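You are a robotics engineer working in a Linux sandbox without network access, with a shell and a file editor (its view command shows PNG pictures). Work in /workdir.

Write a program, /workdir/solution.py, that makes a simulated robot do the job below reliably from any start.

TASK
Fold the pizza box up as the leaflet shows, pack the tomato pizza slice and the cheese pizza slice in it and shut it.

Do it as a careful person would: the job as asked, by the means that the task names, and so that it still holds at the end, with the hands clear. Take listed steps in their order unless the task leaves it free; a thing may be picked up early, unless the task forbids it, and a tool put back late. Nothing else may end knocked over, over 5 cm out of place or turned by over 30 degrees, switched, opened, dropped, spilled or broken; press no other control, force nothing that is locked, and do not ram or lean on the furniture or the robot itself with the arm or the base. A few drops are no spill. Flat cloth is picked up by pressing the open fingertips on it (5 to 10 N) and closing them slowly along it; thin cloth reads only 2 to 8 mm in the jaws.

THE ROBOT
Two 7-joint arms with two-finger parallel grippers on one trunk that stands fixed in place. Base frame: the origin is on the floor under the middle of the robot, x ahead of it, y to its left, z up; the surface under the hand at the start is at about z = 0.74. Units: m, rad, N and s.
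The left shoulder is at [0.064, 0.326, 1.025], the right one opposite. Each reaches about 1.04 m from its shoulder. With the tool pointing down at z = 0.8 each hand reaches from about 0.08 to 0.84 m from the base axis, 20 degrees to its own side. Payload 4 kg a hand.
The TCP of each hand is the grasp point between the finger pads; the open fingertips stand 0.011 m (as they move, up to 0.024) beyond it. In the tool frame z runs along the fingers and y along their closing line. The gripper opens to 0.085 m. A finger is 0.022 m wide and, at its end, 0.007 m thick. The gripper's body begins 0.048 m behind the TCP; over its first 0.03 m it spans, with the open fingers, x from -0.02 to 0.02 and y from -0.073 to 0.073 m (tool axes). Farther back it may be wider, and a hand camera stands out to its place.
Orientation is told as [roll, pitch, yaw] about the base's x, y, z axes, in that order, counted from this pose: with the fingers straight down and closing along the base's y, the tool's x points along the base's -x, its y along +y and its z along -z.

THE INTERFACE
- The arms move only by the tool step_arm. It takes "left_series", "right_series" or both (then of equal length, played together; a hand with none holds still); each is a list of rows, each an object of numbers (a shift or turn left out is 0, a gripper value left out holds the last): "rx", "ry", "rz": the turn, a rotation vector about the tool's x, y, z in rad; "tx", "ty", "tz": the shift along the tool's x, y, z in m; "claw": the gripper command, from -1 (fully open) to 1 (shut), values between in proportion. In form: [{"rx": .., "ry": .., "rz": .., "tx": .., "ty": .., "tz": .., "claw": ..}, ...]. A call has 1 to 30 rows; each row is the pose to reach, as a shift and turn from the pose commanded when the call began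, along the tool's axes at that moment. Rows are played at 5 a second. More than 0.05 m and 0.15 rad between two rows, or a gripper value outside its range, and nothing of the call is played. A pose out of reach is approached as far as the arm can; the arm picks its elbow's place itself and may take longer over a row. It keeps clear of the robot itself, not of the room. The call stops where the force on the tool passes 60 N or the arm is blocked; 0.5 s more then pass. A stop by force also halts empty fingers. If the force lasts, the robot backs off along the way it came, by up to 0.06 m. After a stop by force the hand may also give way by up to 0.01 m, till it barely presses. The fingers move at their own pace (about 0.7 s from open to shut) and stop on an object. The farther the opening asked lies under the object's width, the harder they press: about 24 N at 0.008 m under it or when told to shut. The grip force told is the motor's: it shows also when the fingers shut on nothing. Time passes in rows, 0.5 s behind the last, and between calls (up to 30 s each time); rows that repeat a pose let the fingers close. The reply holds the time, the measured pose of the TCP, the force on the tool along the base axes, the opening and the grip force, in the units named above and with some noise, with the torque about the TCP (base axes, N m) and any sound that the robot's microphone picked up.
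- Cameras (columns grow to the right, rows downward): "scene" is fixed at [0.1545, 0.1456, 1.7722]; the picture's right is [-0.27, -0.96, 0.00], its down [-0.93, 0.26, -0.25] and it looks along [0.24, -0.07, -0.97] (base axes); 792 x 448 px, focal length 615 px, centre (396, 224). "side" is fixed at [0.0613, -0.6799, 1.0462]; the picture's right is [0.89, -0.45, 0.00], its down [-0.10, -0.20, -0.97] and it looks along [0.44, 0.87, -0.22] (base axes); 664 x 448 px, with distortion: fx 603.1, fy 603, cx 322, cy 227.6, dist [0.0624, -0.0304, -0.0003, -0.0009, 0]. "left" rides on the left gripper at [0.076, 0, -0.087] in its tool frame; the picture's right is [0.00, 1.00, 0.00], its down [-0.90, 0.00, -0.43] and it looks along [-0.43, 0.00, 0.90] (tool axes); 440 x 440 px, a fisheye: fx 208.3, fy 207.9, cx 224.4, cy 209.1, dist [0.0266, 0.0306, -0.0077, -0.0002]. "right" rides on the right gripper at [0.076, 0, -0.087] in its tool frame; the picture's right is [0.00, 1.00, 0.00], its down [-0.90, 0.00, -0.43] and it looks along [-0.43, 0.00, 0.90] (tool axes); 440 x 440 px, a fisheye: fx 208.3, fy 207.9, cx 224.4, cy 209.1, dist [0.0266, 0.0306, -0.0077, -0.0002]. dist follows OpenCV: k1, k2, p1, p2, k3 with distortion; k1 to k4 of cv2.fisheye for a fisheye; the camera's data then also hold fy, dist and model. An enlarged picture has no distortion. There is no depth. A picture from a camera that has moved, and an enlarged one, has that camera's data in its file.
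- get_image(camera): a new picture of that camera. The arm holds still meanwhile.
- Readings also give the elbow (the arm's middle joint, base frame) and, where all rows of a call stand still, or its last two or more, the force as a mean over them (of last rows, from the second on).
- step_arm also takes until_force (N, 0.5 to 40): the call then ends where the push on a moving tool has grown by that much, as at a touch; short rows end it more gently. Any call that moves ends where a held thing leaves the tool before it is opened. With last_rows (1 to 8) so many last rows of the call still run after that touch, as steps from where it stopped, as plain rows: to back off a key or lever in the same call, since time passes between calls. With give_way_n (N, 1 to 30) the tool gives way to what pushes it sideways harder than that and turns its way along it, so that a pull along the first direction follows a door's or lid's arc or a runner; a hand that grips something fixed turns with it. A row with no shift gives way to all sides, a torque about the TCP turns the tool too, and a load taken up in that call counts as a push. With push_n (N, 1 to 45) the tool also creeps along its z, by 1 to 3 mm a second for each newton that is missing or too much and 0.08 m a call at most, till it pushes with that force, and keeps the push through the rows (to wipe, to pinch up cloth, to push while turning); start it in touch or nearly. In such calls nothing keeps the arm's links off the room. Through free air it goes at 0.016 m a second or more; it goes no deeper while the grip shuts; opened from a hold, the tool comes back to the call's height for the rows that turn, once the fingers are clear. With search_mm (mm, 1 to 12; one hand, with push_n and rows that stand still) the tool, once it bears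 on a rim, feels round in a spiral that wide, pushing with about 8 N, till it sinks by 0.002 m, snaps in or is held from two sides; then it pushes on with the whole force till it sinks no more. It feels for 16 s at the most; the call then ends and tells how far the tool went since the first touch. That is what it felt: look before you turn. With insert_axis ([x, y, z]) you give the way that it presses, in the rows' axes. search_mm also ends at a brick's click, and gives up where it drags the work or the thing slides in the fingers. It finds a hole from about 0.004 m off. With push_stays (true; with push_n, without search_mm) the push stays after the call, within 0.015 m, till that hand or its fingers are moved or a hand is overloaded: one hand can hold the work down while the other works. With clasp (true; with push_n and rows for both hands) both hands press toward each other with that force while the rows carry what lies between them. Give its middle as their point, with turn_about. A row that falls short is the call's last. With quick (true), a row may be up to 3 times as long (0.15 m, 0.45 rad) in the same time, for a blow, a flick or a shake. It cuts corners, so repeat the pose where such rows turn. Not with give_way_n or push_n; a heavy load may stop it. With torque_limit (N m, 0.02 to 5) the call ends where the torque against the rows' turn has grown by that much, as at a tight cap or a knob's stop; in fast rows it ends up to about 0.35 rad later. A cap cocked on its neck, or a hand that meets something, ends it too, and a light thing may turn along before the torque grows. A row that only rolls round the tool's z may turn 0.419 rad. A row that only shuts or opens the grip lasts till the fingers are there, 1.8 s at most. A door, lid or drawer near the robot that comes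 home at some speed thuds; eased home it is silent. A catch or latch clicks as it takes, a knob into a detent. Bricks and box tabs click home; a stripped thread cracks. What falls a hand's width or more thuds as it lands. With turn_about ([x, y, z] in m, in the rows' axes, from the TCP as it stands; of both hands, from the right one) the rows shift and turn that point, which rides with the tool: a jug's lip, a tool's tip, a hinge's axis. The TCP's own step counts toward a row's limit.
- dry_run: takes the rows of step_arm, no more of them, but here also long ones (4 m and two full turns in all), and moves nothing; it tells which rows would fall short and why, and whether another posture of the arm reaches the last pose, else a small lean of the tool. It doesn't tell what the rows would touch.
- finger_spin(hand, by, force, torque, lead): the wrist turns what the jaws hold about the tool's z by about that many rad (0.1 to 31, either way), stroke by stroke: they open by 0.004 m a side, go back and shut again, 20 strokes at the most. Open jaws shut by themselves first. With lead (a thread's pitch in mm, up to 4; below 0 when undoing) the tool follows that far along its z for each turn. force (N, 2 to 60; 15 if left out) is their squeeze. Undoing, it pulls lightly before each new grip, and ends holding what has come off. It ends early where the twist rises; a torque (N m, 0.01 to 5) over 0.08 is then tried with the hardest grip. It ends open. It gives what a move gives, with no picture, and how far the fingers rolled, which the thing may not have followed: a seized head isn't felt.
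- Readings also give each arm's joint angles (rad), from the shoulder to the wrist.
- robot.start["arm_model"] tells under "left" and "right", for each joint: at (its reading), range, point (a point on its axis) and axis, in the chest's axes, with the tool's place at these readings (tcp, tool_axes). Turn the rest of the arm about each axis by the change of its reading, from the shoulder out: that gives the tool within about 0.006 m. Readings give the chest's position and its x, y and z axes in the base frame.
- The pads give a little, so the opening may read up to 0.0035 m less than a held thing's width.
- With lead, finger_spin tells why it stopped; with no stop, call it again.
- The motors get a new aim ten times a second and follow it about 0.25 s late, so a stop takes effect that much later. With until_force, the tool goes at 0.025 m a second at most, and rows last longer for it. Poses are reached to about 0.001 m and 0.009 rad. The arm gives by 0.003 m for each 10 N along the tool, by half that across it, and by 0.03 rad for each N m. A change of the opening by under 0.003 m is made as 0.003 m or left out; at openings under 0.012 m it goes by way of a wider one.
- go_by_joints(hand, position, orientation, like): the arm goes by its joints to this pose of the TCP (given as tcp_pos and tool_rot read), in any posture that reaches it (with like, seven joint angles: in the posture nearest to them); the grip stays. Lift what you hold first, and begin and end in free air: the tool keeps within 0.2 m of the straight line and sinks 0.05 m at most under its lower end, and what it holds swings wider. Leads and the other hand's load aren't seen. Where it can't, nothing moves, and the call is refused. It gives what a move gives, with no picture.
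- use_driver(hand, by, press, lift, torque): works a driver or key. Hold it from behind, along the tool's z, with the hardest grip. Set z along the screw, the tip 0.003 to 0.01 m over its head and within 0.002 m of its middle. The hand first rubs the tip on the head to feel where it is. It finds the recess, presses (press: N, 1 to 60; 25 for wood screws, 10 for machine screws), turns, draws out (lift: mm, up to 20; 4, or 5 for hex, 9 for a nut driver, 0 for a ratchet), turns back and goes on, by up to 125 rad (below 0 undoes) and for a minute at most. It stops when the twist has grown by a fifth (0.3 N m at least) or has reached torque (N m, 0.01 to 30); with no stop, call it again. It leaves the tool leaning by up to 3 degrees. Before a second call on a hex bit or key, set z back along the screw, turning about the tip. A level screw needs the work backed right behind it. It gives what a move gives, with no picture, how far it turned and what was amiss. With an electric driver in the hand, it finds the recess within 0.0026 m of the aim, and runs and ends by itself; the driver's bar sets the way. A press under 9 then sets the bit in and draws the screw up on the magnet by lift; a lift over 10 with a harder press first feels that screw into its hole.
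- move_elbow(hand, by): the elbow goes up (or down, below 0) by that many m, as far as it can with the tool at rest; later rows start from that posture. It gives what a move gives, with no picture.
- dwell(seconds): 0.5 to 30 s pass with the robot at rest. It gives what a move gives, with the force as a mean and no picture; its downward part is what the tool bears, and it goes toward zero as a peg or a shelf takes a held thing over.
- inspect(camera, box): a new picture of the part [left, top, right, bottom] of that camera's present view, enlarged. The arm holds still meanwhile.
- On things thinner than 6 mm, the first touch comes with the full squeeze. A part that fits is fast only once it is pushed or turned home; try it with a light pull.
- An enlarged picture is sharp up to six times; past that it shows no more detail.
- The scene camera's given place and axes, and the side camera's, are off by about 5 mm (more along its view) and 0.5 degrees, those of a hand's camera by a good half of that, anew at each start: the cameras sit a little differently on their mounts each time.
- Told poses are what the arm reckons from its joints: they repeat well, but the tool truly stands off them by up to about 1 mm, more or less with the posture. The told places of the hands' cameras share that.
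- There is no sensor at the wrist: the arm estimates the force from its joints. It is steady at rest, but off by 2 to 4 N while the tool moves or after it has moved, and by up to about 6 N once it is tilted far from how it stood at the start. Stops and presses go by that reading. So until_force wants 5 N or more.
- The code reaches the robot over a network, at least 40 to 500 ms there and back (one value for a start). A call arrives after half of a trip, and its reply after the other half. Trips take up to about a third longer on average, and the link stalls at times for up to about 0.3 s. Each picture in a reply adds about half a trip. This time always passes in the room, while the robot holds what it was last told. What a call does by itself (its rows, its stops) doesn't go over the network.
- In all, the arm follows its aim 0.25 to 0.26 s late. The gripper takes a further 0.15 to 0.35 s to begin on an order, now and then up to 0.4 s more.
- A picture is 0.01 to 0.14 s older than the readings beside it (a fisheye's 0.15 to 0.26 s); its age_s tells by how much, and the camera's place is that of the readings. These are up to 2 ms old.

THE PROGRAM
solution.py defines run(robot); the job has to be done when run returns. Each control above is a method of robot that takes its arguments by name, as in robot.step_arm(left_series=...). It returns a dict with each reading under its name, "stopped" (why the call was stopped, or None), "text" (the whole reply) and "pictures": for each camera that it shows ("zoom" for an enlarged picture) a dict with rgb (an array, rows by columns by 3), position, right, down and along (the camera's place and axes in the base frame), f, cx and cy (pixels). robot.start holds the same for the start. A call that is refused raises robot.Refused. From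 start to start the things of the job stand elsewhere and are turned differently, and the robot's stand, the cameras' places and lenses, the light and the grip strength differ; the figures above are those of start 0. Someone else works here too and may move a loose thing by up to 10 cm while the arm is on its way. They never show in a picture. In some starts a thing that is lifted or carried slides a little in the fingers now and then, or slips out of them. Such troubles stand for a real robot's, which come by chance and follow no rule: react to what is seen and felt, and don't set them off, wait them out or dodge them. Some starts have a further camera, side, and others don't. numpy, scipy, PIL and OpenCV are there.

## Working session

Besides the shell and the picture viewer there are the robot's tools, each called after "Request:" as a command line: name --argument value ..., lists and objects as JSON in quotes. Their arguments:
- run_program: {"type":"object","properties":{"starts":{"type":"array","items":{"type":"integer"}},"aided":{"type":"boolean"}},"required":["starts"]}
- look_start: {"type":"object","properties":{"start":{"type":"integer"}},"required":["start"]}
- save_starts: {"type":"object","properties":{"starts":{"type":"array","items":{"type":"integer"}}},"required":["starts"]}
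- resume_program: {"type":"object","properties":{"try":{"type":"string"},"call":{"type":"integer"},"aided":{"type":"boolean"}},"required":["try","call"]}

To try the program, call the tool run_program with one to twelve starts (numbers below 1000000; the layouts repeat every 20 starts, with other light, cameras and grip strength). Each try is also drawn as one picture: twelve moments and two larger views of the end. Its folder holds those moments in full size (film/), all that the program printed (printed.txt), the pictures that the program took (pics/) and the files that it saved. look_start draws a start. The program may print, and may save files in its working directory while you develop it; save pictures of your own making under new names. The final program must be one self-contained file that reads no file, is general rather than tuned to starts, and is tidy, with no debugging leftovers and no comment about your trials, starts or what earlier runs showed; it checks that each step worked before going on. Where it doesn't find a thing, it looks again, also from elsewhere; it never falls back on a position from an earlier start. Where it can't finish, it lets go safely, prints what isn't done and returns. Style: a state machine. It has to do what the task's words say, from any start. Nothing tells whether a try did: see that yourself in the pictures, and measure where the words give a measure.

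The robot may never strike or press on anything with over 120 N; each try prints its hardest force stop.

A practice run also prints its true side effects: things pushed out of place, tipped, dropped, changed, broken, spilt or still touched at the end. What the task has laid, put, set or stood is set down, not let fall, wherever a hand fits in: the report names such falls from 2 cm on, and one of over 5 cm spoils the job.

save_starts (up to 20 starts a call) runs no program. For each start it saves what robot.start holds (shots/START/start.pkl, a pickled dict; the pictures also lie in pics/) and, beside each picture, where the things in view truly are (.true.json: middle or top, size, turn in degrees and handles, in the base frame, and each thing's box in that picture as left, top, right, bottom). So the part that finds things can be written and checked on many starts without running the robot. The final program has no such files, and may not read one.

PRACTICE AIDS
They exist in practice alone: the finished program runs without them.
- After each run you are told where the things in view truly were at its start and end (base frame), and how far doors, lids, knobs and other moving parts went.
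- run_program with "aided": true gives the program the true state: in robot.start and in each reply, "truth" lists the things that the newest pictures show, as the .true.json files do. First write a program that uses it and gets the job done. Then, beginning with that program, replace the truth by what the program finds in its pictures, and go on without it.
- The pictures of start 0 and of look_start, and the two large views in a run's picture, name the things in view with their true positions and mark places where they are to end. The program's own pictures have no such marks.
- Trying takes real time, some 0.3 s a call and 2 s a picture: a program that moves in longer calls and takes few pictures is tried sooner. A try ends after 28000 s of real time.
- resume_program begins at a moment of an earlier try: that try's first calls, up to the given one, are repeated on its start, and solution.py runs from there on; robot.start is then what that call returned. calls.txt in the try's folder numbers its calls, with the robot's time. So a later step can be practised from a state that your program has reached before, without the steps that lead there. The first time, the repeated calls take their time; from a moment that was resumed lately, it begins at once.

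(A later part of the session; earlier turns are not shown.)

```bash
cd /workdir; cat p/3_job.py; cat p/d_dev.py; cat p/t_a.py
```

```text
# ---------------------------------------------------------------- the job

LID_HALF = [(129, 120), (117, 185), (117, 277), (60, 338)]
BLANK = footprint(*across([(76, -190), (129, -135)] + LID_HALF))
TRAY = footprint(*across([(84, -88), (84, 140), (117, 185), (117, 277), (60, 338)]))

# The table that the card and the fingers need while the tray and then the lid are folded.
TRAY_WORK = footprint((20, -206), (76, -190), (129, -135), (166, -70), (166, 80), *LID_HALF, (-60, 338), (-117, 277),
                      (-117, 185), (-129, 120), (-152, 70), (-152, -80), (-129, -135), (-76, -190), (-20, -206))
LID_WORK = footprint((90, -116), (120, -80), (120, 170), (155, 185), (155, 285), (60, 338), (20, 357), (-20, 357),
                     (-60, 338), (-117, 277), (-140, 230), (-140, 180), (-90, 130), (-90, -116))
LEFT_SHOULDER, RIGHT_SHOULDER = np.array([64, 326]), np.array([64, -326])


def tray_awkwardness(frame):
    """The left wrist must not come too near its shoulder at the near back ear."""
    cramped = max(252 - np.linalg.norm(frame.world((-106, 119, 0))[:2] - LEFT_SHOULDER), 0)
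    return (cramped / 4) ** 2 + np.sum((np.r_[frame.origin[:2] - (425, 160), frame.yaw] / (70, 90, 14)) ** 2)


def lid_awkwardness(frame):
    """The right wrist must reach the near wing."""
    stretched = max(np.linalg.norm(frame.world((-130, 205, 0))[:2] - RIGHT_SHOULDER) - 690, 0)
    return (stretched / 10) ** 2 + np.sum((np.r_[frame.origin[:2] - (415, 115), frame.yaw] / (70, 90, 14)) ** 2)


LEFT_UP, RIGHT_UP = tool(90), tool(-90)
BALL = 9.5


class Job:
    """The robot, what it knows of the box, and the things it can do to it."""

    def __init__(self, robot):
        self.rig = Rig(robot)
        self.left, self.right = self.rig.hands
        self.mounts = {camera: np.zeros(9) for camera in ('left', 'right', 'scene')}
        self.box = Box(420, 150, 0)
        self.room = None

    # ------------------------------------------------------------ looking

    def view(self, camera):
        return View(self.rig.robot.get_image(camera=camera)['pictures'][camera], self.mounts[camera])

    def rise(self, height):
        """Both hands go straight up till their fingertips are at least so high."""
        self.rig.move({hand: [shifted(hand.aim, Z * max(TABLE + height + 24 - hand.aim.point[2], 0))]
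                       for hand in self.rig.hands})

    def park(self):
        """Swing both arms out of the overhead camera's view, with the hand cameras facing outward."""
        self.rise(320)
        self.rig.swing(self.left, ROBOT.tips((340, 560, 320), LEFT_UP, 85), (-1.65, 0.65, -1.55, 1.75, -2.5, -1.4, 1.55))
        self.rig.swing(self.right, ROBOT.tips((380, -400, 320), RIGHT_UP, 85), (-1.2, 0.55, -1.55, 1.75, -2.6, -1.4, 1.1))

    def survey(self):
        """Find the box and the free table round it with the overhead camera."""
        self.park()
        view = self.view('scene')
        self.box, share = fit(search_box(view, self.box), [view], reaches=(8, 5, 3, 3))
        self.room = Room(view, self.box)

    def hover(self):
        """Both hands go to where their cameras see all of the box."""
        frame = Frame(max(self.box.pose[0], 410), self.box.pose[1], np.clip(self.box.yaw, -14, 14))
        self.rig.move({self.left: [frame.tips((0, 100, 200), LEFT_UP, 85)],
                       self.right: [frame.tips((0, -100, 200), RIGHT_UP, 85)]}, rest=1)

    def look(self):
        self.hover()
        views = [self.view('left'), self.view('right')]
        self.box, share = fit(self.box, views)

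    def calibrate(self):
        """Learn how the cameras sit on their mounts from views of the flat blank with the hands turned."""
        frame = Frame(*np.clip(self.box.pose[:2], (410, 100), (440, 160)), 0)
        views = []
        for left, right in (((0, 260, 90), (0, 0, -90)), ((60, 130, 180), (-60, -130, 0)), ((0, 30, 90), (0, -170, -90)),
                            ((-30, 130, 0), (60, -130, 180)), ((0, 100, 90), (0, -100, -90))):
            self.rig.move({hand: [frame.tips((x, y, 200), tool(camera), 85)]
                           for hand, (x, y, camera) in ((self.left, left), (self.right, right))}, rest=1)
            views += [self.view('left'), self.view('right')]
        self.box, share = fit(self.box, views, mounts=[self.mounts['left'], self.mounts['right']])

    # ------------------------------------------------------------ holding and moving the box

    def press(self, hand, aim, force):
        """Lower fingertips that stand just over their aim till they press on it with about that force."""
        free = hand.read('wrist_force')[2]
        trial = force / 3
        hand.go(shifted(aim, -Z * trial), step=5, rest=2)
        felt = abs(hand.read('wrist_force')[2] - free)
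        hand.go(shifted(aim, -Z * trial * np.clip(force / max(felt, 1), 1, 2)), step=5)

    def hold(self, hand, x, y, axes, opening=0, force=30):
        """Press the base panel down on the table."""
        hand.go(self.box.tips((x, y, 75), axes, opening))
        if hand.go(self.box.tips((x, y, 10), axes, opening), until_force=12):
            raise Trouble('something is in the way of the holding hand')
        self.press(hand, self.box.tips((x, y, CARD), axes, opening), force)

    def drag_blank(self):
        """Slide the flat blank to where there is room to fold it."""
        way = self.room.best_way(self.box.pose, self.room.best_place(TRAY_WORK, tray_awkwardness), BLANK)
        hand, box = self.left, self.box
        self.rig.move({self.right: [box.tips((20, -190, 200), RIGHT_UP, 85)], hand: [box.tips((25, 20, 200), LEFT_UP, 70)]})
        self.hold(hand, 25, 20, LEFT_UP, 70, force=14)
        point, axes = box.local(hand.aim.point), box.axes.T @ hand.aim.axes
        frames = [Frame(*pose) for pose in way]
        hand.go(*[Aim(frame.world(point), frame.axes @ axes, 70) for frame in frames], step=6, turn=2, rest=2)
        slip = hand.give * (1, 1, 0)
        hand.go(shifted(hand.aim, slip + Z * 15), shifted(hand.aim, slip + Z * 80), step=10)
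        self.box = Box(*way[-1])

    # ------------------------------------------------------------ folding

    def fold_up(self, hand, camera, name, lift_at, push_at, angle, lean_y=0):
        """Fold a flat panel by the inner face of one finger: lift its edge off the table, then push it over.

        `lift_at` and `push_at` are places along the crease; the panel is pushed to `angle` and then springs back.
        """
        panel = PANELS[name]
        out, along = panel.outward, np.abs(np.cross(panel.outward, Z))
        width = max(np.array(panel.outline) @ out[:2]) - panel.hinge

        def finger(place, reach, z, lean=0):
            axes = tool(camera, 6 * out[0], 6 * out[1] + lean)
            return self.box.pad(along * place + out * (panel.hinge + reach) + Z * z, axes, 50, out)

        def arc(turn):
            radius = width - 8 - min(turn, 90) / 30
            return finger(push_at, radius * cos(turn) + 1.5 * sin(turn),
                          radius * sin(turn) + (3 if turn > 120 else 1.5), lean_y)

        hand.go(finger(lift_at, width + 6, 75))
        if self.box.folds[name] < 10:
            self.lift_edge(hand, lambda reach, z: finger(lift_at, reach, z), width, out)
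        hand.go(finger(lift_at, width + 6, 26), finger(push_at, width + 6, 13, lean_y))
        hand.go(finger(push_at, width + 5, 2, lean_y), finger(push_at, width - 8, 2, lean_y), step=5)
        hand.go(*map(arc, np.linspace(7, angle, 28)), rest=2)
        self.rig.dwell(12)
        hand.go(*map(arc, np.linspace(angle, min(85, angle - 40), 6)[1:]), finger(push_at, 12, 75, lean_y))

    def lift_edge(self, hand, finger, width, out, *onward):
        """Wedge a finger against the edge of a flat panel and lever it up; a raised panel pushes the finger back."""
        for _ in range(3):
            hand.go(finger(width + 6, 8))
            hand.go(finger(width + 5, -1.8), finger(width - 14.5, -1.8), step=4)
            hand.go(*[finger((width - 13.5) * cos(turn), (width - 3) * sin(turn) - 2) for turn in range(4, 39, 4)],
                    *onward, rest=2)
            pushed_back = hand.give @ self.box.axes @ out
            hand.go(finger(width + 6, 31))
            if pushed_back > 3:
                return
        raise Trouble('the edge of a panel did not come off the table')

    def fold_side(self, side, angle=165):
        sign = 1 if side == 'far' else -1
        hand, holder = self.rig.hands[::sign]
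        self.rig.move({hand: [self.box.tips((sign * 110, sign * 100, 130), tool(sign * 90), 50)],
                       holder: [self.box.tips((sign * -40, sign * -50, 130), tool(sign * -90), 0)]})
        self.hold(holder, sign * -40, sign * -50, tool(sign * -90))
        self.fold_up(hand, sign * 90, f'{side} side', sign * -50, sign * 60, angle)
        self.rise(130)
        self.box = self.box.folded({f'{side} side': 90})

    def fold_ears(self, end, sides=('near', 'far')):
        sign = 1 if end == 'back' else -1
        hand, holder = self.rig.hands[::sign]
        self.rig.move({hand: [self.box.tips((0, sign * 120, 130), tool(sign * 90), 55)],
                       holder: [self.box.tips((0, sign * -59, 130), tool(sign * -90), 60)]})
        self.hold(holder, 0, sign * -59, tool(sign * -90), 60, force=22)
        for side in sides:
            self.fold_ear(hand, 1 if side == 'far' else -1, sign)
            self.box = self.box.folded({f'{side} {end} ear': 87})
        self.rise(130)

    def fold_ear(self, hand, sign_x, sign_y, pinch=28):
        """Sweep an ear round its corner, then pinch it toward its side wall so that it stays there."""
        def finger(inward, beyond, z, opening, lean=0):
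            point = (sign_x * (81.5 - inward), sign_y * (94.2 + beyond), z)
            return self.box.pad(point, tool(sign_y * 90, lean * sign_x), opening, sign_x * X)

        hand.go(finger(-32, 25, 75, 55, 4))
        hand.go(finger(-32, 25, 8, 55, 4), step=20)
        hand.go(*[finger(*place, 8, 45, 4) for place in ((-10, 25), (25, 25), (38, 15), (42, -2))], step=8, rest=1)
        hand.go(finger(42, 38, 8, 45, 4), finger(42, 38, 68, 45, 4), finger(-10, 45, 68, 45), finger(-10, 45, 15, 45),
                step=20)
        hand.go(finger(-10, -8, 15, 45), finger(-1, -9, 15, 40), finger(-1, -36, 15, 40), step=8)
        hand.go(*[finger(-1, -36, 15, opening) for opening in np.linspace(40, pinch, 4)], rest=4)
        self.rig.dwell(8)
        hand.go(finger(-1, -36, 15, 40), rest=2)
        hand.go(finger(-1, -9, 15, 40), finger(-6, 12, 15, 44), finger(-6, 12, 75, 44), step=12)

    def raise_front(self):
        """Stand the front wall up and roll its top and the inner wall over the ears."""
        left, right, box = self.left, self.right, self.box
        self.rig.move({right: [box.tips((0, -160, 130), tool(180), 50)], left: [box.tips((0, 68, 130), tool(0, 0, 12), 0)]})
        self.hold(left, 0, 68, tool(0, 0, 12), force=32)

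        def outer(reach, z):
            return box.pad((0, -86.5 - reach, z), tool(180, 0, -6), 50, -Y)

        def inner(y, z, opening=50):
            return box.pad((-30, y, z), tool(180, -8), opening, Y)

        right.go(outer(106, 75))
        self.lift_edge(right, lambda reach, z: outer(52 + reach, z), 48.5, -Y, outer(77, 28), outer(74, 31))
        right.go(outer(106, 12), outer(105, 1), outer(93, 1), step=5)
        right.go(*[outer(90 * cos(turn), 90 * sin(turn) - 12) for turn in np.linspace(12, 58, 16)],
                 *[outer(79 * cos(turn), 79 * sin(turn) + 1.5) for turn in np.linspace(58, 104, 16)])
        right.go(inner(-130, 115), inner(-180, 115), inner(-180, 72), step=20)
        right.go(inner(-135, 78), inner(-100, 88), inner(-72, 88), inner(-57, 76), inner(-51, 62), inner(-50, 48),
                 inner(-52, 36, 42), step=6)
        for place in ((-56, 24, 33), (-62, 15, 26), (-70, 13, 18)):
            right.go(inner(*place), step=4, rest=1)

    def lock_front(self):
        """Pinch the inner wall against the front wall while the other hand presses its tabs down into their slots."""
        left, right, box = self.left, self.right, self.box

        def pinch(y, opening, z=13):
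            right.go(box.tips((-30, y, z), tool(180, -8), opening), rest=4)

        def top(y, z):
            return box.tips((55, y, z), tool(0, 15), 0)

        pinch(-83.2, 0)
        pinch(-81.7, 12.5)
        left.go(shifted(left.aim, Z * 20), shifted(left.aim, Z * 115), top(-40, 100), top(-81, 80))
        left.go(top(-81, 56), step=10)
        left.go(top(-79, 48), top(-77, 42), top(-76, 36), step=3, rest=1)
        pinch(-83.2, 0)
        left.go(top(-76, 30), step=3, rest=1)
        left.go(top(-80, 100), step=10)
        pinch(-83.2, 30)
        pinch(-83.2, 30, 90)
        right.go(box.tips((-100, -150, 130), tool(180), 30))

    def press_front(self):
        """Press the top of the front wall down till the tabs click home."""
        def top(y, z):
            return self.box.tips((0, y, z), tool(0), 0)

        self.left.go(top(-82, 100), top(-82, 80))
        self.left.go(top(-82, 56), step=10)
        self.left.go(top(-81, 48), top(-80, 43), top(-80, 33), step=3, rest=2)
        self.left.go(top(-82, 100), step=10)
        self.box = self.box.folded({'front wall': 90, 'wall top': 90, 'inner wall': 90})

    def fold_front(self):
        self.raise_front()
        self.lock_front()
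        self.press_front()
        self.left.go(self.box.tips((30, 100, 160), tool(0), 0))

    def fold_back(self, angle=85):
        """Take the tray by its front wall, slide it to where the lid has room and tip it over its back crease."""
        hand, grasp, crease = self.left, np.array([40, -83.2, 18]), 86.5 * Y

        def tipped(frame, turn, opening=0, lift=0):
            tilt = spin(X, -turn)
            return frame.tips(crease + tilt @ (grasp - crease) + Z * lift, tilt @ tool(0), opening)

        way = self.room.best_way(self.box.pose, self.room.best_place(LID_WORK, lid_awkwardness), TRAY)
        self.rig.move({self.right: [ROBOT.tips((380, -200, 220), RIGHT_UP, 85)], hand: [tipped(self.box, 0, 35, 180)]})
        hand.go(tipped(self.box, 0, 35, 55))
        if hand.go(tipped(self.box, 0, 35), until_force=12):
            raise Trouble('the fingers missed the front wall')
        hand.grip(0)
        hand.go(*[tipped(Frame(*pose), 0) for pose in way], step=15, turn=3)
        self.box = box = Box(*way[-1], self.box.folds)
        hand.go(*[tipped(box, turn) for turn in np.linspace(5, angle, 15)], rest=3)
        self.rig.dwell(10)
        hand.go(*[tipped(box, turn) for turn in np.linspace(angle, 0, 15)[1:]], rest=1)
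        hand.grip(35)
        hand.go(tipped(box, 0, 35, 80), box.tips((40, 60, 200), tool(45), 35))
        self.box = box.folded({'back wall': 30})

    def hold_lid(self, hand, x, y, axes):
        """Press the sprung lid flat on the table; gives the way by which to let it up again."""
        def on_lid(turn):
            return self.box.tips((x, 86.5 + (y - 86.5) * cos(turn), CARD + (y - 86.5) * sin(turn)), axes, 0)

        way = [on_lid(turn) for turn in np.linspace(55, 3, 14)]
        hand.go(shifted(way[0], Z * (hand.aim.point[2] - way[0].point[2])), *way)
        self.press(hand, on_lid(0), 30)
        return [on_lid(0), *way[::-1]]

    def fold_lid_panel(self, name):
        """Fold a wing or the flap while the other hand holds the lid down."""
        left, right, box = self.left, self.right, self.box
        hand, holder, wait, spot, stroke = {
            'far wing': (left, right, (140, 260, 90), (-50, 205, tool(-90, 0, -15)), (90, name, 205, 264, 168)),
            'near wing': (right, left, (-130, 60, -90), (32, 235, tool(90, 0, 18)), (-90, name, 208, 200, 168, -14)),
            'flap': (left, right, (0, 345, 0), (0, 170, tool(-90, 0, -15)), (0, name, 0, 0, 112)),
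        }[name]
        aside = box.tips((*wait[:2], 220), tool(wait[2]), 50)
        if holder is left:
            left.go(box.tips((32, 200, 210), LEFT_UP, 0))
        hand.go(aside)
        way_up = self.hold_lid(holder, *spot)
        self.fold_up(hand, *stroke)
        hand.go(shifted(hand.aim, Z * 50), aside)
        holder.go(*way_up)
        self.rise(200)
        self.box = box.folded({name: 60 if name == 'flap' else 95})
        if holder is right:
            right.go(box.tips((0, -100, 200), RIGHT_UP, 85))


# ================================================================ development overlay
import time as _time
np.set_printoptions(precision=1, suppress=True, linewidth=200)
TRUE = {'far side': 'right side', 'near side': 'left side', 'far front ear': 'right front ear', 'near front ear': 'left front ear',
        'far back ear': 'right back ear', 'near back ear': 'left back ear', 'far wing': 'right lid wing', 'near wing': 'left lid wing', 'flap': 'lid flap'}
SHORT = dict(zip(NAMES[1:], 'fw top in bw lid flap fS fFE fBE fW nS nFE nBE nW'.split()))
T = {}
def show(folds): return ' '.join(f'{SHORT[n]}={v:.0f}' for n, v in folds.items() if abs(v) > 0.6)
def truth_box(old):
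    if 'pizza box' not in T: return old
    c = np.array(T['pizza box']['centre']) * 1000; yaw = T['pizza box']['yaw']
    folds = {n: T['pizza box ' + TRUE.get(n, n)]['now'] for n in NAMES[1:] if 'pizza box ' + TRUE.get(n, n) in T}
    ax = [np.array(T[k]['axis']) for k in ('pizza box back wall',) if k in T]
    yaw = (yaw - old.yaw + 90) % 180 - 90 + old.yaw
    return Box(c[0], c[1], yaw, old.folds | folds)
PIC = [0]
def _view(self, camera):
    r = self.rig.robot.get_image(camera=camera)
    for e in r.get('truth', []): T[e['name']] = e
    if 'truth' in r:
        import json
        b = truth_box(self.box)
        with open('views.jsonl', 'a') as f: f.write(json.dumps(dict(camera=camera, position=list(map(float, r['pictures'][camera]['position'])), tag=TAG[0], pose=b.pose.tolist(), folds=b.folds, truth=r['truth'], guess=[self.box.pose.tolist(), self.box.folds], mount=self.mounts[camera].tolist())) + '\n')
    return View(r['pictures'][camera], self.mounts[camera])
Job.view = _view
TAG = ['']
def tell(job, tag, cams=()):
    if cams: T.clear()
    for c in cams: job.view(c)
    b = truth_box(job.box)
    print(f'[{job.rig.reply["time"]:.0f}s] {tag}: true', b.pose, 'tilt', T.get('pizza box', {}).get('tilt'), 'est-true', job.box.pose - b.pose, show(b.folds), 'clicks', job.rig.clicks)
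    return b
def hull(aim):
    w = aim.opening / 2; L = tip_length(aim.opening); k = 45 + 28 * aim.opening / 85
    return [((-11, -w - 12.5, L - 37), (11, w + 12.5, L)), ((-20, -k, -48), (20, k, L - 37)), ((-38, -38, -200), (38, 38, -48)), ((38, -20, -107), (96, 20, -70))]
def gap(a, b):
    best = 1e9
    for lo, hi in hull(a):
        g = np.stack(np.meshgrid(*[np.linspace(l, h, int((h - l) / 12) + 2) for l, h in zip(lo, hi)]), -1).reshape(-1, 3)
        p = (g @ a.axes.T + a.point - b.point) @ b.axes
        for lo2, hi2 in hull(b): best = min(best, np.linalg.norm(np.maximum(np.maximum(lo2 - p, p - hi2), 0), axis=1).min())
    return best
_send = Rig.send
def send(self, rows, **options):
    stopped = _send(self, rows, **options)
    if stopped: print('   STOP', TAG[0], stopped[:150])
    return stopped
Rig.send = send
_press = Job.press
def press(self, hand, aim, force):
    f0 = hand.read('wrist_force'); _press(self, hand, aim, force)
    print('   press', hand.name, f'depth {(aim.point - hand.aim.point)[2]:.1f}', 'F', hand.read('wrist_force') - f0, 'give', hand.give)
Job.press = press
def step(job, tag, f, *a, **k):
    TAG[0] = tag; f(*a, **k); T.clear(); job.look(); job.box = tell(job, tag)

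def run(robot):
    job = Job(robot)
    try:
        TAG[0] = 'survey'; job.survey(); tell(job, 'survey'); job.calibrate(); job.box = tell(job, 'calibrated')
        step(job, 'drag', job.drag_blank)
        for side in ('far', 'near'): step(job, side + ' side', job.fold_side, side)
        for end in ('front', 'back'): step(job, end + ' ears', job.fold_ears, end)
        step(job, 'front', job.fold_front)
        step(job, 'back', job.fold_back)
        for name in ('far wing', 'near wing', 'flap'): step(job, name, job.fold_lid_panel, name)
    except Trouble as e:
        print('TROUBLE', TAG[0], e, job.rig.reply['text'][:1500])
```

```bash
cd /workdir; cat w/st.py | tail -120; echo ------; cat w/e18.py; echo -----; cat w/e19.py
```

```text
        return tip_pose(F, np.array([0, 88, 49.6]) + x * 77.2 + a * 116 + u * 22 - R[:, 2] * up, R, w)
    p, R, c = push(e0); out = F.R @ Y * 0.025
    b.go(h, (np.r_[(p + out)[:2], 1.04], R, c)); b.go(h, (p + out, R, c))
    b.go(h, *[push(e) for e in np.linspace(e0, 97, 14)], v=.02, hold=1); b.log('upright', h); b.truth(('side',))
    b.go(h, *[grip(0, w) if w == 0 else edge_pose(F, F.b(grip(0, 0)[0]) + R_(100, 0)[:, 2] * 24 + lid_axes(100)[1] * -1.5, R_(100, 0), w, Y) for w in (38, 26, 14, 0)], hold=3); b.log('gripped', h); b.truth(('side',))
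    b.zoom('side', [0, 86, 150], 400)
    b.go(h, *[grip(t, 0) for t in np.linspace(7, top, 16)], hold=10); b.log('twisted', h); b.truth(('side',))
    b.zoom('side', [0, 86, 150], 400)
    b.go(h, *[grip(t, 0) for t in np.linspace(top, 65, 7)[1:]]); b.go(h, grip(65, 24), hold=3); b.log('open', h); b.truth(('side',))
    b.go(h, grip(65, 24, 110)); b.truth(('side',))


class Wing:
    def __init__(s, F, sx, e):
        s.F = F; s.x = X * sx; s.a, s.n = lid_axes(e); s.C = np.array([0, 86.5, 1.5]) + s.x * 77.2
    def u(s, t): return s.x * cs(t) + s.n * sn(t)
    def R(s, t, psi): return axes(s.a * cs(psi) + s.u(t) * sn(psi), s.u(t + 90), -s.u(t))
    def grip(s, t, w, up=0, psi=30, S=174, U=22):
        R = s.R(t, psi)
        return tip_pose(s.F, s.C + s.a * S + s.u(t) * U - R[:, 2] * up, R, w)
    def at(s, xo, h, w, rho=0, up=0, psi=22, S=174):
        """finger B's inner tip edge at xo outboard of the crease and h over the lid"""
        R = s.R(-rho, psi)
        return edge_pose(s.F, s.C + s.a * S + s.x * xo + s.n * h - R[:, 2] * up, R, w, s.n)

def lid_angle(b):
    T = b.truth(('side', 'scene')); return T['pizza box back wall']['now'] + T['pizza box lid']['now'] * 0.75

def twist_wing(b, h, sx, top=125, dwell=8):
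    W = Wing(b.F, sx, lid_angle(b))
    b.dry(h, W.grip(0, 70, 70), *[W.grip(t, 0) for t in range(0, top + 1, 25)])
    p, R, c = W.grip(0, 70, 70)
    b.go(h, (np.r_[p[:2], max(p[2], h.p[2])], R, c), (p, R, c)); b.go(h, W.grip(0, 70), v=.02)
    b.go(h, W.grip(0, 0), hold=4); b.log('gripped', h); b.truth(('side',))
    b.go(h, *[W.grip(t, 0) for t in np.linspace(7, top, 18)], hold=1); b.log('twisted', h); b.truth(('side',))
    b.zoom('side', [0, 200, 100], 400)
    b.take(b.robot.dwell(seconds=dwell))
    b.go(h, *[W.grip(t, 0) for t in np.linspace(top, 78, 7)[1:]]); b.go(h, W.grip(78, 24), hold=3); b.log('open', h); b.truth(('side',))
    b.go(h, W.grip(78, 24, 70)); b.truth(('side',))

def pinch_wing(b, h, sx, shut=12, dwell=8):
    W = Wing(b.F, sx, lid_angle(b))
    b.go(h, W.at(30, 50, 70, 10, 60), W.at(30, 50, 70, 25, 60)); b.go(h, W.at(30, 48, 70, 25), v=.02); b.log('in', h); b.truth(('side',))
    for xo, hh, w, rho in ((26, 36, 48, 25), (14, 34, 42, 20), (2, 32, 37, 10), (-8, 28, 30, 0), (-10, 20, 22, 0), (-10, shut - 2, shut, 0)):
        b.go(h, W.at(xo, hh, w, rho), v=.004, hold=3); b.log(f'at {xo} {hh}', h); b.truth(('side',))
    b.zoom('side', [0, 200, 100], 400)
    b.take(b.robot.dwell(seconds=dwell))
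    b.go(h, W.at(-10, 34, 40), hold=3); b.go(h, W.at(25, 34, 40), v=.01); b.go(h, W.at(25, 34, 40, 0, 70)); b.truth(('side',))

def fold_panel(b, h, cam, u, hinge, dp, v1, v2, top, dwell=10, lean=(0, 0)):
    """u outward, hinge its distance along u, v1/v2 points on the centre line for strut and arc"""
    F = b.F; w = 50; R1 = ori(cam, 6 * u[0], 6 * u[1]); R2 = ori(cam, 6 * u[0] + lean[0], 6 * u[1] + lean[1])
    P = lambda d, z: edge_pose(F, np.r_[v1, z] + u * (hinge + d), R1, w, u)
    Q = lambda d, z: edge_pose(F, np.r_[v2, z] + u * (hinge + d), R2, w, u)
    b.go(h, P(dp + 6, 70))
    for k in range(3):
        b.go(h, P(dp + 6, 8)); b.go(h, P(dp + 5, -1.8), P(dp - 14, -1.8), v=.004); b.log('strut', h)
        b.go(h, *[P((dp - 13) * cs(t), (dp - 3) * sn(t) - 2) for t in range(4, 41, 4)])
        e = (h.pos - h.p) @ F.R @ u * 1000
        b.log('arc', h); b.truth(('side',))
        b.go(h, P(dp + 6, 26))
        if e > 3: break
    b.go(h, Q(dp + 6, 14)); b.go(h, Q(dp + 5, 3), Q(dp - 8, 3), v=.005)
    r = lambda t: dp - 8 - min(t, 90) / 30
    arc = lambda t: Q(r(t) * cs(t) + 1.5 * sn(t), 1.5 + r(t) * sn(t) + 1.5 * (t > 120))
    b.go(h, *[arc(t) for t in np.linspace(8, top, 28)], hold=2); b.log('pressed', h)
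    if dwell: b.take(b.robot.dwell(seconds=dwell))
    b.truth(('side', 'scene'))
    b.go(h, *[arc(t) for t in np.linspace(top, min(85, top - 40), 6)[1:]], Q(15, 70)); b.truth(('side', 'scene'))

def hold_lid(b, h, x, y, R, depth=16):
    F = b.F; s = y - 86.5
    P = lambda e, dz=0: tip_pose(F, [x, 86.5 + s * cs(e), 3 + s * sn(e) + dz], R, 0)
    p, _, c = P(50)
    b.go(h, (np.r_[h.p[:2], max(p[2], h.p[2])], h.R, c), (np.r_[p[:2], max(p[2], h.p[2])], R, c), P(50))
    b.go(h, *[P(e) for e in np.linspace(45, 3, 12)]); b.go(h, P(0, -depth), v=.005); b.log('hold', h)
    T = b.truth(('side', 'scene', 'left', 'right'))
    c = np.array(T['pizza box lid']['centre']); yaw = T['pizza box']['yaw']
    c = c - rz(yaw) @ Y * 0.2163; b.F = Frame(c[0], c[1], yaw); print('   frame shift', F.b(b.F.o), yaw)
    return lambda: (b.go(h, P(0), *[P(e) for e in np.linspace(5, 50, 10)]), b.go(h, (h.p + Z * 0.03, h.R)))

def lid_point(E, s, off):
    beta = min(90, 0.9 * E + 3); a, n = lid_axes(E)
    return np.array([0, 86.5, 1.5]) + 48.1 * lid_axes(beta)[0] + a * s - n * (1.5 + off)

def close_lid(b, e_tuck=21, s_tuck=50):
    F = b.F; L, R = b.L, b.Rr
    T = lambda tag, h=L: (b.log(tag, h), b.truth(('side', 'scene')))
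    Rh = ori(-90, 0, -40)
    ball = lambda P, Rr, w=40: tip_pose(F, P + Rr[:, 2] * 9.5, Rr, w)
    b.go(R, ball(np.array([0, -110, 120]), Rh), ball(np.array([0, -84, 70]), Rh)); b.go(R, ball(np.array([0, -83, 60 - 8]), Rh), v=.004); T('hold', R)
    def push(E, s=145, off=9.5):
        Rr = ori(90, 0, np.interp(E, [95, 140], [25, 0]))
        if E < 65: return ball(lid_point(E, 163, 0) + Rr[:, 2] * 16 + Rr[:, 0] * 11 + Y * (off - 9.5), Rr)
        return ball(lid_point(E, s, off), Rr)
    p, Rr, c = push(20, off=30)
    b.go(L, (p + Z * 0.12, Rr, c), (p, Rr, c))
    b.go(L, *[push(E) for E in np.linspace(20, 90, 20)]); T('upright')
    b.go(L, *[push(E) for E in np.linspace(94, 130, 10)]); T('130')
    b.go(L, *[push(E, s) for E, s in zip(np.linspace(131, 142, 12), np.linspace(137, s_tuck, 12))]); T('142')
    b.zoom('side', [0, 0, 80], 350)
    Rt = ori(-90, 0, -15)
    b.go(R, ball(np.array([0, -90, 66]), Rh), ball(np.array([0, -130, 80]), Rt))
    b.go(L, *[push(E, s_tuck) for E in np.linspace(145, 180 - e_tuck, 6)], hold=2); T('tuck height')
    b.zoom('side', [0, 0, 80], 350)
    for y, z in ((-112, 72), (-100, 68), (-90, 64), (-80, 63)):
        b.go(R, ball(np.array([0, y, z]), Rt), v=.005, hold=1); T(f'tuck {y}', R)
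    b.zoom('side', [0, 0, 80], 350)
    for E in (164, 169, 174):
        b.go(L, push(E, s_tuck), v=.002, hold=2); T(f'down {E}')
    b.zoom('side', [0, 0, 80], 350)
    b.go(R, ball(np.array([0, -125, 70]), Rt), v=.01); T('away', R)
    b.go(L, push(183, s_tuck), v=.002, hold=2); T('down')
    b.go(L, F.pose([0, 38, 110], ori(90))); T('free')
    b.go(R, F.pose([0, -200, 150], ori(-90)))
    b.go(L, F.pose([0, -50, 110], ori(90)), F.pose([0, -50, 70], ori(90))); b.go(L, F.pose([0, -50, 46], ori(90)), v=.003, hold=2); T('pressed')
    b.take(b.robot.dwell(seconds=15))
    b.go(L, F.pose([0, -50, 130], ori(90)), v=.01); T('free')
    b.take(b.robot.dwell(seconds=30)); T('later')
    b.zoom('side', [0, 0, 50], 300)
------
def run(robot):
    b = Bot(robot); L, R = b.L, b.Rr
    F = reframe(b)
    b.go(R, F.pose([-200, -150, 200], ori(-90)))
    T = b.truth(('scene', 'right'))
    for name, x in (('cheese pizza slice', 37), ('tomato pizza slice', -37)):
        e = T[name]; G = Frame(e['centre'][0], e['centre'][1], e['yaw'], 0.748); Rr = ori(-90)
        b.go(R, tip_pose(G, [0, 0, 120], Rr, 70)); b.go(R, tip_pose(G, [0, 0, 2], Rr, 70), v=.02)
        for w in (60, 56, 53, 50, 47):
            b.go(R, tip_pose(G, [0, 0, 2], Rr, w), hold=4); print(w, R.opening, b.r['right_gripper_force'])
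            if w < 55 and b.r['right_gripper_force'] > 2: break
        b.go(R, tip_pose(G, [0, 0, 90], Rr, w), v=.015, hold=3); print(w, R.opening, b.r['right_gripper_force'], R.force, b.truth(('right',))[name])
        b.go(R, tip_pose(F, [x, 2, 100], Rr, w), v=.025); print(b.truth(('right',))[name])
        b.go(R, tip_pose(F, [x, 2, 20], Rr, w), v=.02); b.go(R, tip_pose(F, [x, 2, 5], Rr, w), v=.005, hold=2); b.log('down', R); print(b.truth(('right',))[name])
        b.go(R, tip_pose(F, [x, 2, 5], Rr, 58), hold=4); b.log('open', R)
        b.go(R, tip_pose(F, [x, 2, 120], Rr, 58), v=.02); print(b.truth(('right',))[name])
-----
def run(robot):
    b = Bot(robot); L, R = b.L, b.Rr
    F = reframe(b)
    close_lid(b)
```

```bash
cd /workdir; cat w/dev.py; echo -----; cat w/fake.py; echo ----; cat w/v9.py; echo; cat w/mont.py; cat runs/041_start4/printed.txt | cut -c1-260
```

```text
import sys,json,glob,re,numpy as np,cv2,os
ns={}
for f in sys.argv[0:0] or ['1_motion','2_sight','3_job']: exec(compile(open(f'/workdir/p/{f}.py').read(),f,'exec'),ns)
globals().update(ns)
np.set_printoptions(precision=2,suppress=True,linewidth=200)
def pic(p):
    c=json.load(open(p.replace('.png','.json'))); c['rgb']=cv2.imread(p)[:,:,::-1].copy(); return c
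def survey(s):
    d=f'/workdir/runs/040_start{s}'
    if not os.path.exists(d): d=glob.glob(f'/workdir/runs/041_start{s}')[0]
    m=re.search(r'\[\s*([\d.]+)\s+([\d.]+)\s+740\.\s*\] (\S+)',open(d+'/printed.txt').read())
    F=Frame(*map(float,m.groups()))
    g=lambda c:[pic(p) for p in sorted(glob.glob(f'{d}/pics/*_{c}.png'))[1:]]
    return F,g('scene')[0],g('left'),g('right')
def run_views(d):
    """looks of a run: list of (tag, true box, guess, {camera: View}, truth)"""
    pics=[pic(p) for p in sorted(glob.glob(d+'/pics/*.png')) if not os.path.basename(p).startswith('000') and 'zoom' not in p]
    out=[]
    for l,p in zip(open(d+'/views.jsonl'),pics):
        e=json.loads(l); assert np.allclose(e['position'],p['position'],atol=2e-3)
        if not out or out[-1]['tag']!=e['tag'] or e['camera'] in out[-1]['views']: out.append(dict(tag=e['tag'],views={},truth={},guess=Box(*e['guess'][0],e['guess'][1])))
        out[-1]['views'][e['camera']]=View(p,np.array(e['mount'])); out[-1]['true']=Box(*e['pose'],e['folds']); out[-1]['truth'].update({t['name']:t for t in e['truth']})
    return out
-----
# offline dry run of solution.py's motions: gripper-gripper clearance and reach
import sys,pickle
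src=open('/workdir/solution.py').read(); exec(src)
from dev import survey
ns2={}; exec(open('/workdir/w/lib.py').read(),ns2)
S=pickle.load(open('/workdir/shots/1/start.pkl','rb'))
K={n:ns2['Kin'](S['arm_model'][n],np.array(S['chest position']),S['chest axes']) for n in('left','right')}
Q={}; worst={}
class R: start=S
def fsend(self,rows,**o):
    for i in range(len(next(iter(rows.values())))):
        for h,a in rows.items():
            h.aim=a[i]
            if h.name in Q and IK:
                Q[h.name],e=K[h.name].ik(a[i].point/1000,a[i].axes,Q[h.name],n=25,margin=.02)
                if e>.002: worst[TAG[0]+' IK '+h.name]=min(worst.get(TAG[0]+' IK '+h.name,(0,)),(-round(e*1000),job.box.local(a[i].point).round().tolist(),Q[h.name].round(2).tolist()))
        if np.linalg.norm(self.left.aim.point-self.right.aim.point)<300:
            g=gap(self.left.aim,self.right.aim)
            worst[TAG[0]]=min(worst.get(TAG[0],(1e9,)),(round(g),job.box.local(self.left.aim.point).round().tolist(),job.box.local(self.right.aim.point).round().tolist()))
Rig.send=fsend; Rig.call=lambda *a,**k:None
def swing(self,h,aim,like): h.aim=aim; Q[h.name]=np.array(like)
Rig.swing=swing
Hand.give=property(lambda s:np.zeros(3))
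def lift(self,hand,finger,width,out,*on):
    try: _lift(self,hand,finger,width,out,*on)
    except Trouble: pass
_lift=Job.lift_edge; Job.lift_edge=lift; Job.press=_press
IK=len(sys.argv)>2
for s in eval(sys.argv[1]):
    F,sc,Ls,Rs=survey(s); job=Job(R); worst.clear(); Q.clear()
    job.view=lambda c:View(sc,np.zeros(9))
    TAG[0]='survey'; job.survey(); b=job.box; job.calibrate(); job.box=b
    def st(tag,f,*a): TAG[0]=tag; f(*a); job.hover()
    st('drag',job.drag_blank)
    for side in ('far', 'near'): st(side + ' side', job.fold_side, side)
    for end in ('front', 'back'): st(end + ' ears', job.fold_ears, end)
    st('front', job.fold_front); st('back', job.fold_back)
    for name in ('far wing', 'near wing', 'flap'): st(name, job.fold_lid_panel, name)
    for k,v in worst.items():
        if not IK or 'IK' in k: print(s,k,v)
----
from dev import *
import time,lay
def rep(sl,n):
    out=[]
    for x in sl[:5]:
        d=[(np.linalg.norm(x.frame.origin[:2]-np.array(n[k+' pizza slice']['centre'][:2])*1000),k[0]) for k in('tomato','cheese')]
        out.append(f"{min(d)[1] if min(d)[0]<25 else 'X'} {x.merit:.2f} {np.array(x.kind)}")
    return ' | '.join(out)
for s in range(12):
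    F,sc,Ls,Rs=survey(s); n=lay.things(s); b=Box(*F.origin[:2],F.yaw); t=time.time()
    print(s,'S',rep(loose_slices(View(sc,np.zeros(9)),b,(450,-50),400,3.0),n))
    print('  W',rep(loose_slices(View(Rs[2],np.zeros(9)),b,(450,-150),300,2.0),n))
f=sorted(glob.glob('/workdir/runs/038_start1/pics/*right.png'))
b=Box(410,117,0)
for x in (f[-1],f[-5]): print([(np.array(s.kind),round(s.merit,2)) for s in packed_slices(View(pic(x),np.zeros(9)),b)])
for L in run_views('/workdir/runs/041_start4')[-2:]: print([(np.array(s.kind),round(s.merit,2)) for s in packed_slices(L['views']['right'],L['true'])])

import sys,glob,cv2,numpy as np,os
# usage: mont.py run pattern cols width [first last]
run=sorted(glob.glob('/workdir/runs/*'))[-1] if sys.argv[1]=='-' else glob.glob(f'/workdir/runs/{sys.argv[1]}*')[0]
f=sorted(x for p in sys.argv[2].split(',') for x in glob.glob(f'{run}/pics/*{p}*.png'))
cols=int(sys.argv[3]);W=int(sys.argv[4])
if len(sys.argv)>5: f=eval('f['+sys.argv[5]+']')
ims=[]
for x in f:
    i=cv2.imread(x); i=cv2.resize(i,(W,int(i.shape[0]*W/i.shape[1])),interpolation=cv2.INTER_AREA)
    cv2.putText(i,os.path.basename(x)[:-4],(3,14),0,.5,(0,255,0),1); ims.append(i)
rows=[]
for k in range(0,len(ims),cols):
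    g=ims[k:k+cols];H=max(i.shape[0] for i in g)
    r=np.zeros((H,W*cols,3),np.uint8)
    for j,i in enumerate(g): r[:i.shape[0],j*W:(j+1)*W]=i
    rows.append(r)
cv2.imwrite('/workdir/w/a.png',np.vstack(rows)); print(run,len(f))
[22s] survey: true [462. 139.  27.] tilt 0 est-true [-5.2 -7.1  0.1]  clicks 0
[40s] calibrated: true [462. 139.  27.] tilt 0 est-true [ 0.4 -0.2  0.1]  clicks 0
   press left depth 7.6 F [-3.8  3.2 13.7] give [0.7 0.2 7. ]
   STOP drag stopped in row 7 (left hand): the held thing left the tool; the commanded pose is now the measured one
   STOP drag stopped in row 3 (left hand): the held thing left the tool; the commanded pose is now the measured one
[62s] drag: true [447. 150.  23.] tilt 0 est-true [-5.7 -1.3 -4.9]  clicks 0
   press right depth 17.9 F [-5.8 -8.1 30.8] give [-0.1  0.4 17.8]
[109s] far side: true [447. 151.  23.] tilt 0 est-true [-0.4 -0.   0.4] fS=92 fFE=-33 fBE=-33 clicks 0
   press left depth 13.8 F [-4.4  2.7 29.1] give [ 0.6 -0.9 13.4]
[155s] near side: true [451. 152.  23.] tilt 0 est-true [-0.5  0.   0.6] fS=92 fFE=-33 fBE=-33 nS=90 nFE=-25 nBE=-25 clicks 0
   press left depth 11.9 F [-7.1  3.8 24.7] give [ 0.6  0.3 11.4]
   STOP front ears stopped in row 3 (left hand): the held thing left the tool; the commanded pose is now the measured one
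[222s] front ears: true [451. 150.  23.] tilt 0 est-true [0.1 0.6 0.2] fS=91 fFE=88 fBE=-33 nS=90 nFE=85 nBE=-25 clicks 0
   press right depth 14.5 F [-2.3 -4.2 21.3] give [ 0.9  0.4 14.1]
   STOP back ears stopped in row 3 (right hand): the held thing left the tool; the commanded pose is now the measured one
[288s] back ears: true [451. 151.  24.] tilt 0 est-true [-0.6  0.1 -0.1] fS=91 fFE=88 fBE=87 nS=89 nFE=85 nBE=87 clicks 0
   press left depth 13.7 F [-6.1  3.5 33.2] give [-0.2 -0.3 13. ]
[367s] front: true [452. 152.  24.] tilt 0 est-true [-0.3  0.1  0. ] fw=89 top=88 in=91 fS=91 fFE=90 fBE=87 nS=89 nFE=90 nBE=87 clicks 2
[407s] back: true [414. 115.  -0.] tilt 0 est-true [-0.1 -0.1 -0.2] fw=89 top=86 in=94 bw=34 lid=-1 fS=91 fFE=90 fBE=87 nS=89 nFE=90 nBE=86 clicks 2
   press right depth 17.3 F [ -5.7 -10.2  26.8] give [-0.1  0.4 20. ]
[461s] far wing: true [412. 116.  -0.] tilt 0 est-true [-0.4  1.7  0.6] fw=89 top=86 in=94 bw=30 lid=-1 fS=91 fFE=90 fBE=87 fW=96 nS=89 nFE=90 nBE=86 clicks 2
   press left depth 10.0 F [-5.   1.2 29.9] give [-0.7 -0.7 12.4]
[516s] near wing: true [416. 116.   0.] tilt 0 est-true [-0.1  1.4  0.5] fw=89 top=85 in=94 bw=30 lid=-1 fS=91 fFE=90 fBE=87 fW=96 nS=89 nFE=90 nBE=86 nW=8 clicks 2
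   press right depth 18.3 F [-4.7 -9.  27.1] give [ 0.3  1.  20.8]
[572s] flap: true [417. 116.   0.] tilt 0 est-true [-0.8  1.1  0.4] fw=89 top=85 in=94 bw=30 lid=-1 flap=65 fS=91 fFE=90 fBE=87 fW=96 nS=89 nFE=90 nBE=86 nW=8 clicks 2
```

```bash
cd /workdir; ls runs/041_start4 runs/041_start4/film; nproc; free -g; cat w/lay.py; sed -n 1,80p w/lib.py
```

```text
runs/041_start4:
calls.txt
film
film.png
pics
printed.txt
solution.py
views.jsonl

runs/041_start4/film:
00_0s.png
01_30s.png
02_58s.png
03_82s.png
04_115s.png
05_158s.png
06_187s.png
07_239s.png
08_300s.png
09_372s.png
10_471s.png
11_572s.png
2
               total        used        free      shared  buff/cache   available
Mem:               3           0           3           0           0           3
Swap:              0           0           0
import json,numpy as np
def things(s):
    names={}
    for c in ['scene','left','right','side']:
        try: d=json.load(open(f'/workdir/shots/{s}/pics/000_{c}.true.json'))
        except FileNotFoundError: continue
        for e in d['things']: names[e['name']]=e
    return names
def pose(names):
    b=names['pizza box']; c=np.array(b['centre']); a=np.radians(b['yaw'])
    far=[names[n] for n in ('pizza box lid flap','pizza box lid') if n in names]
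    if far:
        v=np.array(far[0]['centre'])-c; a=np.arctan2(v[1],v[0])-np.pi/2
    return c[0],c[1],np.degrees(a)
if __name__=='__main__':
  for s in range(20):
    n=things(s); x,y,yaw=pose(n); a=np.radians(yaw)
    R=np.array([[np.cos(a),-np.sin(a)],[np.sin(a),np.cos(a)]])
    B=lambda p:np.round((np.array(p[:2])-[x,y])@R*1000).astype(int)
    W=lambda P:np.round(R@P/1000+[x,y],2)
    bd=n['pizza board']; ba=np.radians(bd['yaw']-yaw); Rb=np.array([[np.cos(ba),-np.sin(ba)],[np.sin(ba),np.cos(ba)]])
    cor=np.array([[1,1],[1,-1],[-1,1],[-1,-1]])*np.array(bd['size'][:2])*500@Rb.T+B(bd['centre'])
    lf=n.get('leaflet')
    oth={k:B(e['centre']).tolist() for k,e in n.items() if 'pizza' not in k and 'centre' in e and k not in('leaflet','yellow sign','pane holder') and np.linalg.norm(B(e['centre'])-[0,100])<450}
    print(s,f'{x:.3f} {y:.3f} {yaw:5.1f}','nb',W([-128,115]),'nw',W([-130,230]),'board',B(bd['centre']),f"{(bd['yaw']-yaw+90)%180-90:.0f}",'maxY',cor[:,1].max().round(),'leaf',lf and (B(lf['centre']).tolist(),round(lf['yaw']-yaw)),oth)
import numpy as np
import cv2, re
from scipy.spatial.transform import Rotation as Rot
np.set_printoptions(precision=4, suppress=True, linewidth=200)
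DOWN = np.diag([-1.0, 1.0, -1.0])
D = np.radians

def rx(a): return Rot.from_euler('x', a, degrees=True).as_matrix()
def ry(a): return Rot.from_euler('y', a, degrees=True).as_matrix()
def rz(a): return Rot.from_euler('z', a, degrees=True).as_matrix()
def rv(R): return Rot.from_matrix(R).as_rotvec()
def rm(v): return Rot.from_rotvec(v).as_matrix()

class Kin:
    def __init__(s, model, chest, axes):
        A = np.array(axes).T
        s.at = np.array(model['at']); s.lim = np.array(model['range'])
        s.pt = np.array(model['point']) @ A.T + chest
        s.ax = np.array(model['axis']) @ A.T
        s.ax /= np.linalg.norm(s.ax, axis=1)[:, None]
        s.p0 = A @ model['tcp'] + chest
        s.R0 = Rot.from_matrix(A @ np.array(model['tool_axes']).T).as_matrix()
    def fk(s, q):
        R = np.eye(3); t = np.zeros(3); pts = []; axs = []
        for i in range(7):
            pts.append(R @ s.pt[i] + t); axs.append(R @ s.ax[i])
            r = cv2.Rodrigues(s.ax[i] * (q[i] - s.at[i]))[0]
            t = R @ (s.pt[i] - r @ s.pt[i]) + t; R = R @ r
        return R @ s.p0 + t, R @ s.R0, np.array(pts), np.array(axs)
    def ik(s, p, R, q, n=60, margin=0.05):
        q = np.array(q, float)
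        for _ in range(n):
            pp, RR, pts, axs = s.fk(q)
            e = np.r_[p - pp, 0.3 * cv2.Rodrigues(R @ RR.T)[0].ravel()]
            if np.linalg.norm(e) < 1e-4: break
            J = np.vstack([np.cross(axs, pp - pts).T, 0.3 * axs.T])
            dq = J.T @ np.linalg.solve(J @ J.T + 1e-4 * np.eye(6), e)
            q = np.clip(q + dq * min(1, 0.4 / np.abs(dq).max()), s.lim[:, 0] + margin, s.lim[:, 1] - margin)
        return q, np.linalg.norm(e)

class Hand:
    def __init__(s, bot, name):
        s.bot, s.name = bot, name
        s.claw = 1 - 2 * min(1, bot.r[name + '_opening'] / 0.085)
        s.sync()
    def sync(s): s.p, s.R = s.pos, s.rot
    @property
    def pos(s): return np.array(s.bot.r[s.name + '_tcp_pos'])
    @property
    def rot(s): return Rot.from_euler('xyz', s.bot.r[s.name + '_tool_rot']).as_matrix() @ DOWN
    @property
    def force(s): return np.array(s.bot.r[s.name + '_wrist_force'])
    @property
    def q(s): return np.array(s.bot.r[s.name + '_joint angles'])
    @property
    def opening(s): return s.bot.r[s.name + '_opening']

def densify(p, R, claw, way, v, w):
    out = []
    for item in way:
        p1, R1 = np.array(item[0], float), item[1]
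        c1 = item[2] if len(item) > 2 else claw
        r = rv(R.T @ R1)
        n = max(1, int(np.ceil(max(np.linalg.norm(p1 - p) / v, np.linalg.norm(r) / w) - 1e-9)))
        out += [(p + (p1 - p) * k / n, R @ rm(r * k / n), c1) for k in range(1, n + 1)]
        p, R, claw = p1, R1, c1
    return out

class Bot:
    def __init__(s, robot):
        s.robot = robot; s.r = robot.start; s.cams = dict(robot.start.get('pictures', {}))
        s.L, s.Rr = Hand(s, 'left'), Hand(s, 'right')
    def take(s, r):
        if 'left_tcp_pos' in r: s.r = r
        extra = {k: v for k, v in r.items() if not k.startswith(('left', 'right', 'chest', 'stopped')) and k not in ('text', 'time', 'stopped', 'pictures', 'truth')}
        if extra: print('   EXTRA', extra)
        return r
    def send(s, rows, **opts):
        args = {}
        for h, x in rows.items():
```

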